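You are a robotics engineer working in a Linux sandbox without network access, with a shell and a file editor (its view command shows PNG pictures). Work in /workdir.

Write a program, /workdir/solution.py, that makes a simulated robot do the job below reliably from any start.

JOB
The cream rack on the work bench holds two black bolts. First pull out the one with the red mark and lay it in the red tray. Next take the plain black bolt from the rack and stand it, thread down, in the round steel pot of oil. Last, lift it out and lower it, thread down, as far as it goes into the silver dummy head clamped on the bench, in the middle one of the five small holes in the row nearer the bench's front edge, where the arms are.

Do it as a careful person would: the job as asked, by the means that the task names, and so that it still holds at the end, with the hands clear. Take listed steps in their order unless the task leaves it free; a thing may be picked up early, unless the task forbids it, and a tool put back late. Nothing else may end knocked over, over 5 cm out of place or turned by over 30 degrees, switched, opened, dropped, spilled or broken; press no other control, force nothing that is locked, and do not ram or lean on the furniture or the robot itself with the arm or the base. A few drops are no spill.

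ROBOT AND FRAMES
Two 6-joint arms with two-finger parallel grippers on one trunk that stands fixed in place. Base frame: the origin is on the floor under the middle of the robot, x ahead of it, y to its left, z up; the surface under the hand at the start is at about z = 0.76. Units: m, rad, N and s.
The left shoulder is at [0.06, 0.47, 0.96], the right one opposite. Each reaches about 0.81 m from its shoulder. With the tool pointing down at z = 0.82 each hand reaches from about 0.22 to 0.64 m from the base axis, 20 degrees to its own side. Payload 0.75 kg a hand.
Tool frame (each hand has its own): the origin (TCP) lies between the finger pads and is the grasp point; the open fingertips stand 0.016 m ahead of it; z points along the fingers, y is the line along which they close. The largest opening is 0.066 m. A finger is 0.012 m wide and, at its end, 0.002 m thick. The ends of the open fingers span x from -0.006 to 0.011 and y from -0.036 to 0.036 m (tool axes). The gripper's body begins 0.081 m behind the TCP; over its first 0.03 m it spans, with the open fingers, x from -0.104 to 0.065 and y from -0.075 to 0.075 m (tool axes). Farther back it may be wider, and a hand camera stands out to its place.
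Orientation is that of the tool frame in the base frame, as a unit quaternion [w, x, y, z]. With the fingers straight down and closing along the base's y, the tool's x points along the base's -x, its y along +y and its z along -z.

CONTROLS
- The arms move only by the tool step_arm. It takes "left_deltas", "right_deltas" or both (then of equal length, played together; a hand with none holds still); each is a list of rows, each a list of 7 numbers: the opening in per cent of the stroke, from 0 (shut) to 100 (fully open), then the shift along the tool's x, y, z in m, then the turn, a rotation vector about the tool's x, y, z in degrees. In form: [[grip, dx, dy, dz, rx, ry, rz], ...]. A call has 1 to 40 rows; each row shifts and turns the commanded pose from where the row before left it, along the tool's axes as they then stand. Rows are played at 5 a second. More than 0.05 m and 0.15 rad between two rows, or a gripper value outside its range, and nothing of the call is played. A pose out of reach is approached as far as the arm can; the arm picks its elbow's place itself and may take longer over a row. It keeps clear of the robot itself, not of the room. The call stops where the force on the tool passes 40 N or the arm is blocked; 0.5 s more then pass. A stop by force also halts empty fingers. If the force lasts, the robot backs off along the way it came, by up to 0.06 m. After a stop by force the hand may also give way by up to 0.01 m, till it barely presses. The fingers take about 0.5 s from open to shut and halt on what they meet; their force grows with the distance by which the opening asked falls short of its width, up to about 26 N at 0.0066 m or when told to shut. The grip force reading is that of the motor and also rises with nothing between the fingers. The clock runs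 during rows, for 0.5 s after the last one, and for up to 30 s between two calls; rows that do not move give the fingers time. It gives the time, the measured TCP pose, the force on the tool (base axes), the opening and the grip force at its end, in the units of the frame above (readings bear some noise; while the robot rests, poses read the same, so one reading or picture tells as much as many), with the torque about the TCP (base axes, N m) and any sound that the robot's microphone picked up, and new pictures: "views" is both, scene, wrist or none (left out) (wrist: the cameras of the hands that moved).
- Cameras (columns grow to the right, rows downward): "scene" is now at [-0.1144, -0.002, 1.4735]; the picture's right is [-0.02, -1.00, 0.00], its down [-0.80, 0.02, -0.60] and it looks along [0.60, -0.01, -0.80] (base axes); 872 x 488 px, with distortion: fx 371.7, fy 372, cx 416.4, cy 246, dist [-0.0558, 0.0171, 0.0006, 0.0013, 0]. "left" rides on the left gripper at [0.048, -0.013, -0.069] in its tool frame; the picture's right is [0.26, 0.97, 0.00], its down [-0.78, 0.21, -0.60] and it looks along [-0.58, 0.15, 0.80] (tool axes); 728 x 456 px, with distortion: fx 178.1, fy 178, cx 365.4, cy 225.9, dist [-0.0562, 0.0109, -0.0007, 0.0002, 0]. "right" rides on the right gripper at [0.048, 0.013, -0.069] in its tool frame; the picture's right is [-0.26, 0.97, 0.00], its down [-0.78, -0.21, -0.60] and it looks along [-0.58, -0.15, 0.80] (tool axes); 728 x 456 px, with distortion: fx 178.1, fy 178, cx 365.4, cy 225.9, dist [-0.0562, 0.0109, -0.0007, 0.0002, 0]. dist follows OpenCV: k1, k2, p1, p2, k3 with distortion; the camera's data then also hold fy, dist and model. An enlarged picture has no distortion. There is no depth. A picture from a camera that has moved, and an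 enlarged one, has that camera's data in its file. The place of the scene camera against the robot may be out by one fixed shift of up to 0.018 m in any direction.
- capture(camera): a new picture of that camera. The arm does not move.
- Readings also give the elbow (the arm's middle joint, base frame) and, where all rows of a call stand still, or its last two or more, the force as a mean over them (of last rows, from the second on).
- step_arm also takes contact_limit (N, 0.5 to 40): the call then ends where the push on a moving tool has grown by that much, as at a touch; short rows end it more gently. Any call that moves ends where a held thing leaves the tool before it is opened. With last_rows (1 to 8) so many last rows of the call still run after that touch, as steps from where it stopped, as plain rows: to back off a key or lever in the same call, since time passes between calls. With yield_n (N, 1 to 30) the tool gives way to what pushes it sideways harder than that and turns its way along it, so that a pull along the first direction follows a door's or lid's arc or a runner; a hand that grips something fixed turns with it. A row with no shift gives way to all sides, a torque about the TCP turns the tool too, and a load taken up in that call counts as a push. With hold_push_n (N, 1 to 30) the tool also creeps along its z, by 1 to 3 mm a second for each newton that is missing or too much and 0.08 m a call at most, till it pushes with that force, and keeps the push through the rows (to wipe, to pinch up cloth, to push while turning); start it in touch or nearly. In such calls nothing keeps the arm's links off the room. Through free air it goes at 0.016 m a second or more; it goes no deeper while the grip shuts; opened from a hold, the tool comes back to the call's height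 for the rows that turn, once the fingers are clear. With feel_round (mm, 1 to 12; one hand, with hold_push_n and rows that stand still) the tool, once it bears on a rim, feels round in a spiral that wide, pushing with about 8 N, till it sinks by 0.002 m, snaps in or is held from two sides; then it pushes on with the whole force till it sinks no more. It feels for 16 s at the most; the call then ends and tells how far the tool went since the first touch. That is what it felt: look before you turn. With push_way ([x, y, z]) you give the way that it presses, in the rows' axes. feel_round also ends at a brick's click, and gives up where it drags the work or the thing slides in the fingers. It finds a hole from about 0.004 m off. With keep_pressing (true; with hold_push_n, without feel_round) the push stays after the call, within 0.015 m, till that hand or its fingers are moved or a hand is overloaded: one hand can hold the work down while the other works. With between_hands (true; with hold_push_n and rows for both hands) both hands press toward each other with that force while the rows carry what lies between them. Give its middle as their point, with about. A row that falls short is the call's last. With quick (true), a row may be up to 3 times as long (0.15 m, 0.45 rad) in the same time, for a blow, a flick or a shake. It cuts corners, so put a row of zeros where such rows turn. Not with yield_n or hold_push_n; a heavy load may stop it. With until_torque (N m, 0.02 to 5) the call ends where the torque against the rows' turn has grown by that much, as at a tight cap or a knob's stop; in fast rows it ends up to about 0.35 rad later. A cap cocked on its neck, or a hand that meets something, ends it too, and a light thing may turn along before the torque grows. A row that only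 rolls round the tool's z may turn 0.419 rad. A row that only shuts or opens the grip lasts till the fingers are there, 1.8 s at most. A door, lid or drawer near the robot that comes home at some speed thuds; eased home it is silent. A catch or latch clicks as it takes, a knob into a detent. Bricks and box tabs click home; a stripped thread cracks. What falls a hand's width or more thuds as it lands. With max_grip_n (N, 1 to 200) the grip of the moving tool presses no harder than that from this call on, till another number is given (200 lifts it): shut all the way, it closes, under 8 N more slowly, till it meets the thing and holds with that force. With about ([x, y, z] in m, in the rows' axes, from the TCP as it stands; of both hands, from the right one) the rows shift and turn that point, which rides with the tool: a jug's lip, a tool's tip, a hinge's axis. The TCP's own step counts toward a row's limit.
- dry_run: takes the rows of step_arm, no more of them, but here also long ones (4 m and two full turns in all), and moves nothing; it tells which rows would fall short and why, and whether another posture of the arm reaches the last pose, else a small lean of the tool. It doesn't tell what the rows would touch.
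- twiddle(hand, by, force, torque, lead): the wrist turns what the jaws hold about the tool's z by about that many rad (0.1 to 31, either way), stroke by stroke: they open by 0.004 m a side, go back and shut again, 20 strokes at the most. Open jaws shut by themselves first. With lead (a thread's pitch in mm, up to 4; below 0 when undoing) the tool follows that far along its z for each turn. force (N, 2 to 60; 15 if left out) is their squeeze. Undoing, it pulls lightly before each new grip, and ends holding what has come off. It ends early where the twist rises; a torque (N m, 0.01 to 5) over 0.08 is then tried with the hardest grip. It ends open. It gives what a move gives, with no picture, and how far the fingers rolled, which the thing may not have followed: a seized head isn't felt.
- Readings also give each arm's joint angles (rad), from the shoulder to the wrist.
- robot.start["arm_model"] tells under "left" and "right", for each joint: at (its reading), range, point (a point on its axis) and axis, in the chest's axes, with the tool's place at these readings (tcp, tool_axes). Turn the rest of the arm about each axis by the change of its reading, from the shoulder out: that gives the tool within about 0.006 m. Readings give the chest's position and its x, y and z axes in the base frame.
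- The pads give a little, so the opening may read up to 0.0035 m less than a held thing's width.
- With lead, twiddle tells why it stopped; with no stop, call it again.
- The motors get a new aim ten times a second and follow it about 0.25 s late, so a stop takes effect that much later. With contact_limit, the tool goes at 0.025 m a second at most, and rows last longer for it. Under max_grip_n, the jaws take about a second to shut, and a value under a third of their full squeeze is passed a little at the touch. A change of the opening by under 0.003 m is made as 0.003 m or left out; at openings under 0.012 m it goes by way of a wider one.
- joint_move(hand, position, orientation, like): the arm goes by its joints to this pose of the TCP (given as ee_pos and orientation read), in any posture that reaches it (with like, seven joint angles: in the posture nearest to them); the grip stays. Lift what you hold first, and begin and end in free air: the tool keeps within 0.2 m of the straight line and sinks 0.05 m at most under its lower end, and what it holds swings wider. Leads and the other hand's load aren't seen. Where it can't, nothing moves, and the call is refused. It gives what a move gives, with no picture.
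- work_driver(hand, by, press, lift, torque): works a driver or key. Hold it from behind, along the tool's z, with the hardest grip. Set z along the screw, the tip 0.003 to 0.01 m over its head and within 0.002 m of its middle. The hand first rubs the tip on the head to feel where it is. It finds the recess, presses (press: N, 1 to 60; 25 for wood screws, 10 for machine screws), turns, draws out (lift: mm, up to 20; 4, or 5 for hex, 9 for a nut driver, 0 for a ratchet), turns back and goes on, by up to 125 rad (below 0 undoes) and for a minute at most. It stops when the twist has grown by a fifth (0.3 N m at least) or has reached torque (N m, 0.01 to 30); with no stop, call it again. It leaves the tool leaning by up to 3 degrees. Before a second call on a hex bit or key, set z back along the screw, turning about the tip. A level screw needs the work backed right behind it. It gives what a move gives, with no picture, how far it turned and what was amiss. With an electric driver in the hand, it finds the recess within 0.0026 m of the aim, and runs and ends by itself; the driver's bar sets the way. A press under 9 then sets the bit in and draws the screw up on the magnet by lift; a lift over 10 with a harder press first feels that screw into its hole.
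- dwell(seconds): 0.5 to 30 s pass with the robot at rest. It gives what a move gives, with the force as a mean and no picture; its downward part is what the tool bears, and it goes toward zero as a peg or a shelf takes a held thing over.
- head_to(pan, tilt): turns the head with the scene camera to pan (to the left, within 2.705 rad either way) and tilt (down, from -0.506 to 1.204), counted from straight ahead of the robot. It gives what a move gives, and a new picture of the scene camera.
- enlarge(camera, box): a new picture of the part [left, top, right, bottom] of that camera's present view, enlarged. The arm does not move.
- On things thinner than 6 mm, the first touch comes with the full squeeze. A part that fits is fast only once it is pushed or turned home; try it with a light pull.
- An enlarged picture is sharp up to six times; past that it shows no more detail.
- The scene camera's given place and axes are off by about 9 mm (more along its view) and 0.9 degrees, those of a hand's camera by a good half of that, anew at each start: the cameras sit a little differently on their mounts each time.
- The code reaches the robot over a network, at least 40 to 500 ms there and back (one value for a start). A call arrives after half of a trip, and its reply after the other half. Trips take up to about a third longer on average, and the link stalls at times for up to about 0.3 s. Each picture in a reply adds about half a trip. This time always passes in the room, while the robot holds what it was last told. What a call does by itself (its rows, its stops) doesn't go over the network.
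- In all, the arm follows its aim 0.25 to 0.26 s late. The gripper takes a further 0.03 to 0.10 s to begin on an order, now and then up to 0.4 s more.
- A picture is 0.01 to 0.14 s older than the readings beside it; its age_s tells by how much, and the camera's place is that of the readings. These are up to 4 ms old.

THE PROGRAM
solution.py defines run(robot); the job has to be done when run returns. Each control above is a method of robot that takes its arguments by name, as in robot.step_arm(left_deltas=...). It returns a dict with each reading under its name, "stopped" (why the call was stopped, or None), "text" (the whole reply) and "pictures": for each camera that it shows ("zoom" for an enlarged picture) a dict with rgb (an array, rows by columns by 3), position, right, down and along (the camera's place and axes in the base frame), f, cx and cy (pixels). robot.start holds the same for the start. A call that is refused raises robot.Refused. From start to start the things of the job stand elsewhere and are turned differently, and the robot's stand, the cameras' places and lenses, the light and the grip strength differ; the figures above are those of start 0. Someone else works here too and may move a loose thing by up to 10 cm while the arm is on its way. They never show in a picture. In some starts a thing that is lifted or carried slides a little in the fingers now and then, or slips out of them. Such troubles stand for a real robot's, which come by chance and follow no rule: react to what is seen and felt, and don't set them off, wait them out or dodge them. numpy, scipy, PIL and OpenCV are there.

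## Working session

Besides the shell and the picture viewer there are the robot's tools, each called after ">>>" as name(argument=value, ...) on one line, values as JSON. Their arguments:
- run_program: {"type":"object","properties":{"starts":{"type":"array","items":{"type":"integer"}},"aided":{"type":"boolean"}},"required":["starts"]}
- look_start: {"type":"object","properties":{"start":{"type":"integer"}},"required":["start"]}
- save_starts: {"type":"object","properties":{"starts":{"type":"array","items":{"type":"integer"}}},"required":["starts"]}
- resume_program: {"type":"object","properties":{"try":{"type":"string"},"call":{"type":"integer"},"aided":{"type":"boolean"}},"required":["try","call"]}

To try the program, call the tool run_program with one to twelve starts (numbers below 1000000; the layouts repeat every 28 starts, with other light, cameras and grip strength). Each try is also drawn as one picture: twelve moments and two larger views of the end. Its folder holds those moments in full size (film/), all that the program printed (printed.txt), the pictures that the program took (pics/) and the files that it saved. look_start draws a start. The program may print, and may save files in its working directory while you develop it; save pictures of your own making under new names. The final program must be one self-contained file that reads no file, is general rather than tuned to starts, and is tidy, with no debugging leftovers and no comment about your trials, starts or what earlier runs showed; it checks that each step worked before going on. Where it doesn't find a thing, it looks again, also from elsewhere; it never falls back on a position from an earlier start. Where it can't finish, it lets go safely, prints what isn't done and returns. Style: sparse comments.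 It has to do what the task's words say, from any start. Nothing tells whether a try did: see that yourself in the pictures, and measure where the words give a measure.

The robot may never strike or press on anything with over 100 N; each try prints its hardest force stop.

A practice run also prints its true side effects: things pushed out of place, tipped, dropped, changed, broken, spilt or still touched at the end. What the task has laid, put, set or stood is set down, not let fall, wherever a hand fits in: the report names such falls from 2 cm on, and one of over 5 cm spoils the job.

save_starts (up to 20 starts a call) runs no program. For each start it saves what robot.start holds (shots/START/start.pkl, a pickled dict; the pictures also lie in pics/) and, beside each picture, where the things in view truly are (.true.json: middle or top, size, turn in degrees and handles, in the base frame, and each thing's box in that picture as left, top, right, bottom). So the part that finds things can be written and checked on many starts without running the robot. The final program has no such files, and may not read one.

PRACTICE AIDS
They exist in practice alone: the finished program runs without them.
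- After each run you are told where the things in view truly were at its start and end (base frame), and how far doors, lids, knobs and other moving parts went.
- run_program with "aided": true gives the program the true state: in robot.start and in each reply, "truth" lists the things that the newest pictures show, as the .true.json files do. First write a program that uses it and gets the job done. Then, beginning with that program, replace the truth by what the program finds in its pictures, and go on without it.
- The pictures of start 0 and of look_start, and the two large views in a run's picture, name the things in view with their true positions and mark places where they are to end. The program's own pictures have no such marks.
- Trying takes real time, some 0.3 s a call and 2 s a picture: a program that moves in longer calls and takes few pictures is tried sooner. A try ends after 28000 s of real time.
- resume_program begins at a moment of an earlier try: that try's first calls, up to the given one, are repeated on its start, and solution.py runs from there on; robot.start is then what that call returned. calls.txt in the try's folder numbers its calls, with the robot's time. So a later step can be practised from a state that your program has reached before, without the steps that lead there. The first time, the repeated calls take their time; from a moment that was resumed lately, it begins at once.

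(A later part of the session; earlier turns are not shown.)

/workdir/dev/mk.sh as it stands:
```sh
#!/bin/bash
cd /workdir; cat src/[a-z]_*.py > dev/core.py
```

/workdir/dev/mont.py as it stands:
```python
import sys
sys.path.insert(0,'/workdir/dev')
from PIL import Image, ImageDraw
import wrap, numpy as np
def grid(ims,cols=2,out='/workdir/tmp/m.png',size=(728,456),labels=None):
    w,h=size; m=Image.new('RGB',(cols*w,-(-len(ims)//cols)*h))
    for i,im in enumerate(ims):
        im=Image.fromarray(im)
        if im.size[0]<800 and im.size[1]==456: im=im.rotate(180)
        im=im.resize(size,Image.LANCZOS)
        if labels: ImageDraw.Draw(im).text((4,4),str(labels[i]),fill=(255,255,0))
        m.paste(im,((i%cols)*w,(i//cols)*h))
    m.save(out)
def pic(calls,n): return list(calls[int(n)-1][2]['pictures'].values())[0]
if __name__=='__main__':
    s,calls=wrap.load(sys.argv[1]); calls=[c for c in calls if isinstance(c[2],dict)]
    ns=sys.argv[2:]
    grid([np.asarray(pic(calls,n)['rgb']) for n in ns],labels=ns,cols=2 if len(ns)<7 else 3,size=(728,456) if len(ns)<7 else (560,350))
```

>>> run_program(starts=[1,2,3,4], aided=true)

```text
start 1: the program ran to its end; ended at 302 s after 139 calls; force stops 0; side effects: none; picture: runs/021_start1/film.png
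truly, at the start (base frame, m): red-marked reject bolt middle [0.55, -0.312, 0.837], turned 48.0 degrees; reject tray top [0.374, -0.024, 0.764], turned 118.0 degrees; head bolt middle [0.5, -0.268, 0.837], turned -90.0 degrees; steel oil pot middle [0.358, -0.262, 0.79], turned 61.0 degrees; red parts tray middle [0.374, -0.024, 0.78], turned 118.0 degrees; dummy head on the bench middle [0.63, 0.033, 0.843], turned -90.0 degrees; black run-in button middle [0.515, -0.403, 0.836], slid to -0.0 (shut 0.0, open 0.004); green run-out button middle [0.515, -0.463, 0.836], slid to -0.0 (shut 0.0, open 0.004); probe tool zero button middle [0.518, 0.403, 1.016], slid to -0.0 (shut 0.0, open 0.004)
truly, at the end (base frame, m): red-marked reject bolt middle [0.384, -0.016, 0.771], turned -147.0 degrees; reject tray top [0.374, -0.024, 0.764], turned 118.0 degrees; head bolt middle [0.582, 0.045, 0.843], turned 17.0 degrees; steel oil pot middle [0.358, -0.262, 0.79], turned 61.0 degrees; probe tool zero button middle [0.518, 0.403, 1.016], slid to -0.0 (shut 0.0, open 0.004); probe tool slide switch middle [0.518, 0.447, 1.016], slid to 0.0 (shut 0.0, open 0.012); multi-probe tool middle [0.531, 0.535, 0.973], turned -90.0 degrees; right seat foot middle [0.52, 0.391, 0.89], slid to -0.0 (shut 0.0, open 0.003); black run-in button middle [0.515, -0.403, 0.836], slid to -0.0 (shut 0.0, open 0.004); green run-out button middle [0.515, -0.463, 0.836], slid to -0.0 (shut 0.0, open 0.004); fourth probe middle [0.52, 0.439, 0.845], slid to -0.0 (shut 0.0, open 0.014); third probe middle [0.52, 0.535, 0.845], slid to -0.0 (shut 0.0, open 0.014); second probe middle [0.52, 0.631, 0.845], slid to -0.0 (shut 0.0, open 0.014); left seat foot middle [0.52, 0.679, 0.89], slid to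 -0.0 (shut 0.0, open 0.003); main switch middle [0.655, -0.433, 0.844], turned to 90.0 degrees (shut 0.0, open 90.0)
truly, parts that move: black run-in button slides from 0 (shut) to 4 (open) mm: -0 at the start, -0 to -0 on the way, -0 at the end; green run-out button slides from 0 (shut) to 4 (open) mm: -0 at the start, -0 to -0 on the way, -0 at the end; probe tool zero button slides from 0 (shut) to 4 (open) mm: -0 at the start, -0 to -0 on the way, -0 at the end; main switch turns from 0 (shut) to 90 (open) degrees: 90 at the start, 90 to 90 on the way, 90 at the end; probe tool slide switch slides from 0 (shut) to 12 (open) mm: 0 at the start, 0 to 0 on the way, 0 at the end; fourth probe slides from 0 (shut) to 14 (open) mm: -0 at the start, -0 to -0 on the way, -0 at the end; third probe slides from 0 (shut) to 14 (open) mm: -0 at the start, -0 to -0 on the way, -0 at the end; second probe slides from 0 (shut) to 14 (open) mm: -0 at the start, -0 to -0 on the way, -0 at the end
done

start 2: the program ran to its end; ended at 392 s after 180 calls; force stops 0; side effects: none; picture: runs/021_start2/film.png
truly, at the start (base frame, m): red-marked reject bolt middle [0.55, -0.262, 0.837], turned 48.0 degrees; reject tray top [0.375, 0.022, 0.764], turned 158.0 degrees; head bolt middle [0.5, -0.218, 0.837], turned -90.0 degrees; steel oil pot middle [0.343, -0.192, 0.79], turned 7.0 degrees; red parts tray middle [0.375, 0.022, 0.78], turned 158.0 degrees; black run-in button middle [0.515, -0.353, 0.836], slid to -0.0 (shut 0.0, open 0.004); green run-out button middle [0.515, -0.413, 0.836], slid to -0.0 (shut 0.0, open 0.004); dummy head on the bench middle [0.63, 0.083, 0.843], turned -90.0 degrees; bolt rack middle [0.6, -0.24, 0.79], turned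 -90.0 degrees; main switch middle [0.655, -0.383, 0.844], turned to 90.0 degrees (shut 0.0, open 90.0); right seat foot middle [0.52, 0.441, 0.89], slid to -0.0 (shut 0.0, open 0.003)
truly, at the end (base frame, m): red-marked reject bolt middle [0.38, 0.021, 0.771], turned 75.0 degrees; reject tray top [0.375, 0.022, 0.764], turned 158.0 degrees; head bolt middle [0.345, -0.193, 0.835], turned -43.0 degrees; steel oil pot middle [0.343, -0.192, 0.79], turned 7.0 degrees; probe tool zero button middle [0.518, 0.453, 1.016], slid to -0.0 (shut 0.0, open 0.004); probe tool slide switch middle [0.518, 0.497, 1.016], slid to 0.0 (shut 0.0, open 0.012); right seat foot middle [0.52, 0.441, 0.89], slid to -0.0 (shut 0.0, open 0.003); multi-probe tool middle [0.531, 0.585, 0.973], turned -90.0 degrees; green run-out button middle [0.515, -0.413, 0.836], slid to -0.0 (shut 0.0, open 0.004); black run-in button middle [0.515, -0.353, 0.836], slid to -0.0 (shut 0.0, open 0.004); fourth probe middle [0.52, 0.489, 0.845], slid to -0.0 (shut 0.0, open 0.014); third probe middle [0.52, 0.585, 0.845], slid to -0.0 (shut 0.0, open 0.014); second probe middle [0.52, 0.681, 0.845], slid to -0.0 (shut 0.0, open 0.014); main switch middle [0.655, -0.383, 0.844], turned to 90.0 degrees (shut 0.0, open 90.0)
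truly, parts that move: black run-in button slides from 0 (shut) to 4 (open) mm: -0 at the start, -0 to -0 on the way, -0 at the end; green run-out button slides from 0 (shut) to 4 (open) mm: -0 at the start, -0 to -0 on the way, -0 at the end; main switch turns from 0 (shut) to 90 (open) degrees: 90 at the start, 90 to 90 on the way, 90 at the end; right seat foot slides from 0 (shut) to 3 (open) mm: -0 at the start, -0 to -0 on the way, -0 at the end; fourth probe slides from 0 (shut) to 14 (open) mm: -0 at the start, -0 to -0 on the way, -0 at the end; left seat foot slides from 0 (shut) to 3 (open) mm: -0 at the start, -0 to -0 on the way, -0 at the end; probe tool zero button slides from 0 (shut) to 4 (open) mm: -0 at the start, -0 to -0 on the way, -0 at the end; probe tool slide switch slides from 0 (shut) to 12 (open) mm: 0 at the start, 0 to 0 on the way, 0 at the end
the left hand did not close on the shank of the plain bolt
the pot is not in sight
the pot is not in sight
the pot is not in sight
not done

start 3: the program ran to its end; ended at 353 s after 156 calls; force stops 0; side effects: none; picture: runs/021_start3/film.png
truly, at the start (base frame, m): red-marked reject bolt middle [0.55, -0.262, 0.837], turned 48.0 degrees; reject tray top [0.369, 0.197, 0.764], turned -67.0 degrees; head bolt middle [0.5, -0.218, 0.837], turned -90.0 degrees; steel oil pot middle [0.292, -0.131, 0.79], turned 41.0 degrees; red parts tray middle [0.369, 0.197, 0.78], turned -67.0 degrees; dummy head on the bench middle [0.63, 0.083, 0.843], turned -90.0 degrees; probe tool zero button middle [0.518, 0.453, 1.016], slid to -0.0 (shut 0.0, open 0.004)
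truly, at the end (base frame, m): red-marked reject bolt middle [0.371, 0.204, 0.771], turned 27.0 degrees; reject tray top [0.369, 0.197, 0.764], turned -67.0 degrees; head bolt middle [0.583, 0.095, 0.843], turned 42.0 degrees; steel oil pot middle [0.292, -0.131, 0.79], turned 41.0 degrees; probe tool zero button middle [0.518, 0.453, 1.016], slid to -0.0 (shut 0.0, open 0.004); probe tool slide switch middle [0.518, 0.497, 1.016], slid to 0.0 (shut 0.0, open 0.012); right seat foot middle [0.52, 0.441, 0.89], slid to -0.0 (shut 0.0, open 0.003); multi-probe tool middle [0.531, 0.585, 0.973], turned -90.0 degrees; fourth probe middle [0.52, 0.489, 0.845], slid to -0.0 (shut 0.0, open 0.014); green run-out button middle [0.515, -0.412, 0.836], slid to -0.0 (shut 0.0, open 0.004); black run-in button middle [0.515, -0.352, 0.836], slid to -0.0 (shut 0.0, open 0.004); third probe middle [0.52, 0.585, 0.845], slid to -0.0 (shut 0.0, open 0.014); red parts tray middle [0.369, 0.197, 0.78], turned -67.0 degrees; second probe middle [0.52, 0.681, 0.845], slid to -0.0 (shut 0.0, open 0.014); left seat foot middle [0.52, 0.729, 0.89], slid to -0.0 (shut 0.0, open 0.003)
truly, parts that move: probe tool zero button slides from 0 (shut) to 4 (open) mm: -0 at the start, -0 to -0 on the way, -0 at the end; green run-out button slides from 0 (shut) to 4 (open) mm: -0 at the start, -0 to -0 on the way, -0 at the end; black run-in button slides from 0 (shut) to 4 (open) mm: -0 at the start, -0 to -0 on the way, -0 at the end; main switch turns from 0 (shut) to 90 (open) degrees: 90 at the start, 90 to 90 on the way, 90 at the end; right seat foot slides from 0 (shut) to 3 (open) mm: -0 at the start, -0 to -0 on the way, -0 at the end; fourth probe slides from 0 (shut) to 14 (open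) mm: -0 at the start, -0 to -0 on the way, -0 at the end; third probe slides from 0 (shut) to 14 (open) mm: -0 at the start, -0 to -0 on the way, -0 at the end; second probe slides from 0 (shut) to 14 (open) mm: -0 at the start, -0 to -0 on the way, -0 at the end
done

start 4: the program ran to its end; ended at 286 s after 125 calls; force stops 0; side effects: none; picture: runs/021_start4/film.png
truly, at the start (base frame, m): red-marked reject bolt middle [0.55, -0.312, 0.837], turned 48.0 degrees; reject tray top [0.292, 0.092, 0.764], turned 18.0 degrees; head bolt middle [0.5, -0.268, 0.837], turned -90.0 degrees; steel oil pot middle [0.442, -0.117, 0.79], turned -99.0 degrees; red parts tray middle [0.292, 0.092, 0.78], turned 18.0 degrees; black run-in button middle [0.515, -0.402, 0.836], slid to -0.0 (shut 0.0, open 0.004); dummy head on the bench middle [0.63, 0.033, 0.843], turned -90.0 degrees; green run-out button middle [0.515, -0.462, 0.836], slid to -0.0 (shut 0.0, open 0.004); bolt rack middle [0.6, -0.29, 0.79], turned -90.0 degrees; fifth probe middle [0.52, 0.343, 0.845], slid to -0.0 (shut 0.0, open 0.014); probe tool zero button middle [0.518, 0.403, 1.016], slid to -0.0 (shut 0.0, open 0.004); main switch middle [0.655, -0.432, 0.844], turned to 90.0 degrees (shut 0.0, open 90.0); probe tool slide switch middle [0.518, 0.447, 1.016], slid to 0.0 (shut 0.0, open 0.012)
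truly, at the end (base frame, m): red-marked reject bolt middle [0.284, 0.136, 0.771], turned 106.0 degrees; reject tray top [0.292, 0.092, 0.764], turned 18.0 degrees; head bolt middle [0.582, 0.045, 0.843], turned -40.0 degrees; steel oil pot middle [0.442, -0.117, 0.79], turned -99.0 degrees; probe tool zero button middle [0.518, 0.403, 1.016], slid to -0.0 (shut 0.0, open 0.004); probe tool slide switch middle [0.518, 0.447, 1.016], slid to 0.0 (shut 0.0, open 0.012); multi-probe tool middle [0.531, 0.535, 0.973], turned -90.0 degrees; right seat foot middle [0.52, 0.391, 0.89], slid to -0.0 (shut 0.0, open 0.003); fourth probe middle [0.52, 0.439, 0.845], slid to -0.0 (shut 0.0, open 0.014); black run-in button middle [0.515, -0.402, 0.836], slid to -0.0 (shut 0.0, open 0.004); green run-out button middle [0.515, -0.462, 0.836], slid to -0.0 (shut 0.0, open 0.004); third probe middle [0.52, 0.535, 0.845], slid to -0.0 (shut 0.0, open 0.014); second probe middle [0.52, 0.631, 0.845], slid to -0.0 (shut 0.0, open 0.014); left seat foot middle [0.52, 0.679, 0.89], slid to -0.0 (shut 0.0, open 0.003); main switch middle [0.655, -0.432, 0.844], turned to 90.0 degrees (shut 0.0, open 90.0)
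truly, parts that move: black run-in button slides from 0 (shut) to 4 (open) mm: -0 at the start, -0 to -0 on the way, -0 at the end; green run-out button slides from 0 (shut) to 4 (open) mm: -0 at the start, -0 to -0 on the way, -0 at the end; fifth probe slides from 0 (shut) to 14 (open) mm: -0 at the start, -0 to -0 on the way, -0 at the end; probe tool zero button slides from 0 (shut) to 4 (open) mm: -0 at the start, -0 to -0 on the way, -0 at the end; main switch turns from 0 (shut) to 90 (open) degrees: 90 at the start, 90 to 90 on the way, 90 at the end; probe tool slide switch slides from 0 (shut) to 12 (open) mm: 0 at the start, 0 to 0 on the way, 0 at the end; third probe slides from 0 (shut) to 14 (open) mm: -0 at the start, -0 to -0 on the way, -0 at the end; second probe slides from 0 (shut) to 14 (open) mm: -0 at the start, -0 to -0 on the way, -0 at the end
done
```

```bash
cd /workdir; grep -v -E 'travel|ease|glide|learn' runs/021_start2/log.txt | sed -n '/stand_in_pot/,$p' | cut -c1-200; grep -B8 -A3 'did not close' runs/021_start2/log.txt | cut -c1-170
```

```text
#77 == stand_in_pot t 167.1
#77 == pick_up t 167.1
#77 seize right cost 1.7 h 96.1 slant 35.0 az 0.0 [ 41.  24. 116.  78. -33. -49.]
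#78   grip right 0.028 -> 0.0278
#83 measure True [13.6 21. ] plain centre [ 502.1 -229.   835.7] tilt 1.1 truth(#83) [ 500. -218.  837.] tilt 0
#89   grip right 0 -> 0.0088
#89 seized plain centre [ 502.1 -228.6  835.7] tilt 1.3 grip h 96.3 slant 35.3 ahead 1.1 y -0.0
#94 measure True [18.1 34. ] plain centre [ 345.1 -204.   890.4] tilt 6.1 grip h 114.6 slant 29.4 ahead 3.0 y 1.9 truth(#94) [ 344. -194.  890.] tilt 7
#95 found pot [ 344.7 -203.5] 0.0 [(95, [0.343, -0.192, 0.79], 7.0)]
#99 measure True [20.5 34. ] plain centre [ 344.2 -202.8  910.4] tilt 0.7 grip h 113.2 slant 29.1 ahead 3.6 y 1.4 truth(#99) [ 344. -194.  908.] tilt 1
#100 found pot [ 345.1 -203.3] 0.0 [(100, [0.343, -0.192, 0.79], 7.0)]
#104   grip right 0.016 -> 0.0158
#106   grip right 0.028 -> 0.0278
#110 measure True [15.3 30. ] plain centre [ 345.6 -202.3  837.1] tilt 0.5 truth(#110) [ 345. -193.  835.] tilt 0
#110 == set_in_head t 229.4
#110 == pick_up t 229.4
#111 seize left cost 2.8 h 114.8 slant 34.0 az -49.6 [-72.  56.  50.  46.  26. -55.]
#112   grip left 0.028 -> 0.028
#116 measure True [ 9.9 21.8] plain centre [ 350.5 -202.5  837.3] tilt 0.2 truth(#116) [ 345. -193.  835.] tilt 0
#119   grip left 0 -> 0.0135
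#120   grip left 0.028 -> 0.0275
TROUBLE the left hand did not close on the shank of the plain bolt
#126 found tray [381.3  11. ] -22.2 [(116, [0.375, 0.022, 0.78], 158.0)]
TROUBLE the pot is not in sight
#145 found tray [381.4  13.6] -22.1 [(141, [0.375, 0.022, 0.78], 158.0)]
TROUBLE the pot is not in sight
#164 found tray [381.5  13.7] -22.1 [(160, [0.375, 0.022, 0.78], 158.0)]
TROUBLE the pot is not in sight
#112   grip left 0.028 -> 0.028
#113   travel left [-74.  45.  67.  59.  28. -65.] [ 316. -167.  908.]
#116 measure True [ 9.9 21.8] plain centre [ 350.5 -202.5  837.3] tilt 0.2 truth(#116) [ 345. -193.  835.] tilt 0
#117    ease left [ 326.  -174.6  905.9] miss [-0.6 -0.5  2.3] [-0.1 -0.   0. ]  F [-4. 18.  3.] 
#118    glide left [ 347.2 -198.8  881.9] miss [-0.7  0.6  0.8] [-0.2 -0.2 -0.2]  F [-7. 24.  3.] 
#119   grip left 0 -> 0.0135
#120   grip left 0.028 -> 0.0275
#121    glide left [ 321.7 -167.4  912.3] miss [-0.7 -0.6  2.1] [-0.   0.  -0.1]  F [  6. -23.  -7.] 
TROUBLE the left hand did not close on the shank of the plain bolt
#123    glide left [ 295.1 -133.3  939.9] miss [ 0.3  2.6 -0.8] [ 0.  -0.2  0. ]  F [  5. -19.  -5.] 
#124   travel left [-12. -29. 110.  -0.  90.   1.] [ 296.  407. 1106.]
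#126 found tray [381.3  11. ] -22.2 [(116, [0.375, 0.022, 0.78], 158.0)]
```

```bash
cd /workdir; python dev/mont.py 021_start2 93 94 115 116 127 128
```

```text
(no output)
```

View /workdir/tmp/m.png

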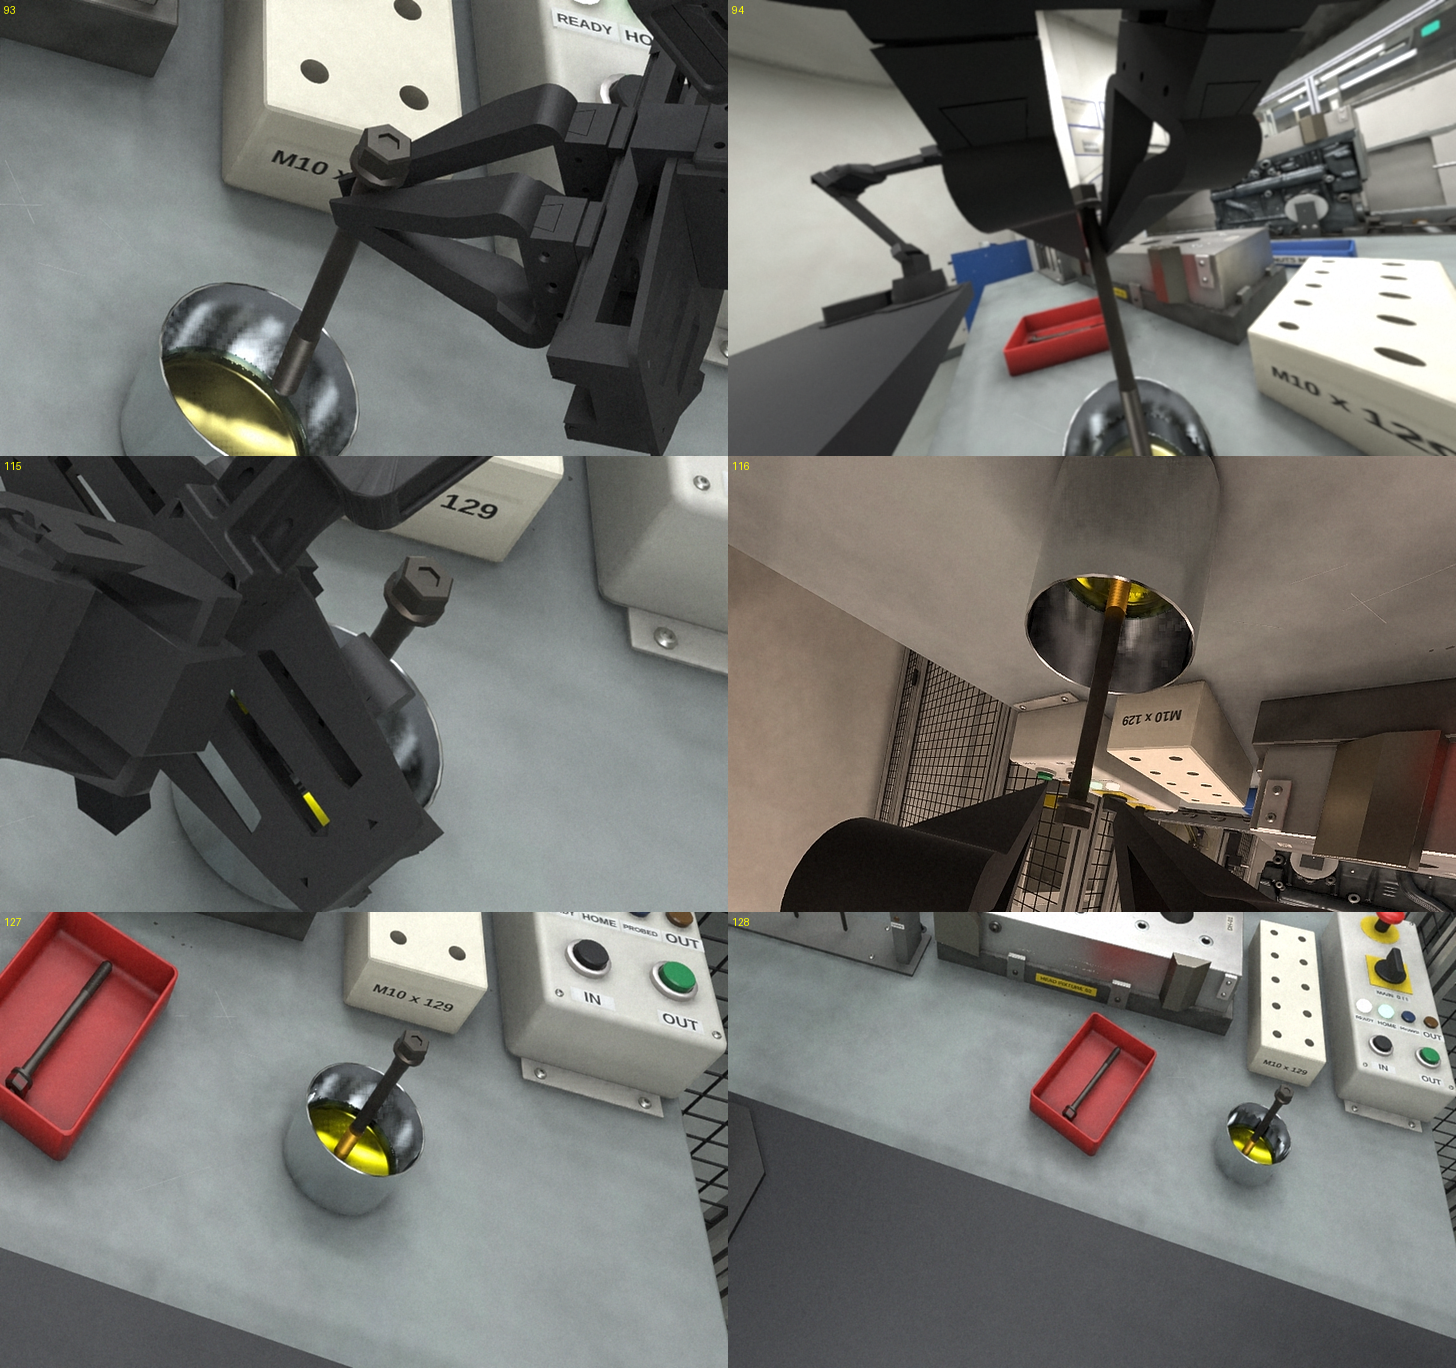

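```bash
cd /workdir; ls; wc -l src/*.py dev/*.py; cat dev/go.sh
```

```text
dev
pics
runs
shots
solution.py
src
start0
tmp
   235 src/a_kin.py
   309 src/b_cal.py
   136 src/b_see.py
   120 src/c_arm.py
   150 src/d_cell.py
   142 src/e_plan.py
   377 src/f_job.py
    17 src/g_run.py
    82 dev/base.py
  1486 dev/core.py
    31 dev/e1.py
    25 dev/e2.py
    61 dev/e3.py
    13 dev/e4.py
    34 dev/e5.py
    31 dev/e6.py
    18 dev/mont.py
   101 dev/pnp.py
    43 dev/tracing.py
    47 dev/wrap.py
  3458 total
#!/bin/bash
# go.sh [RUN CALL]: write the dev stub
cd /workdir; bash dev/mk.sh
if [ -n "$1" ]; then R="wrap.Resume(robot,'$1',$2)"; else R=robot; fi
cat > solution.py <<F
import sys; sys.path.insert(0,'/workdir/dev')
import wrap, core, tracing
tracing.install()
def run(robot):
    core.run(wrap.Proxy($R))
F
```

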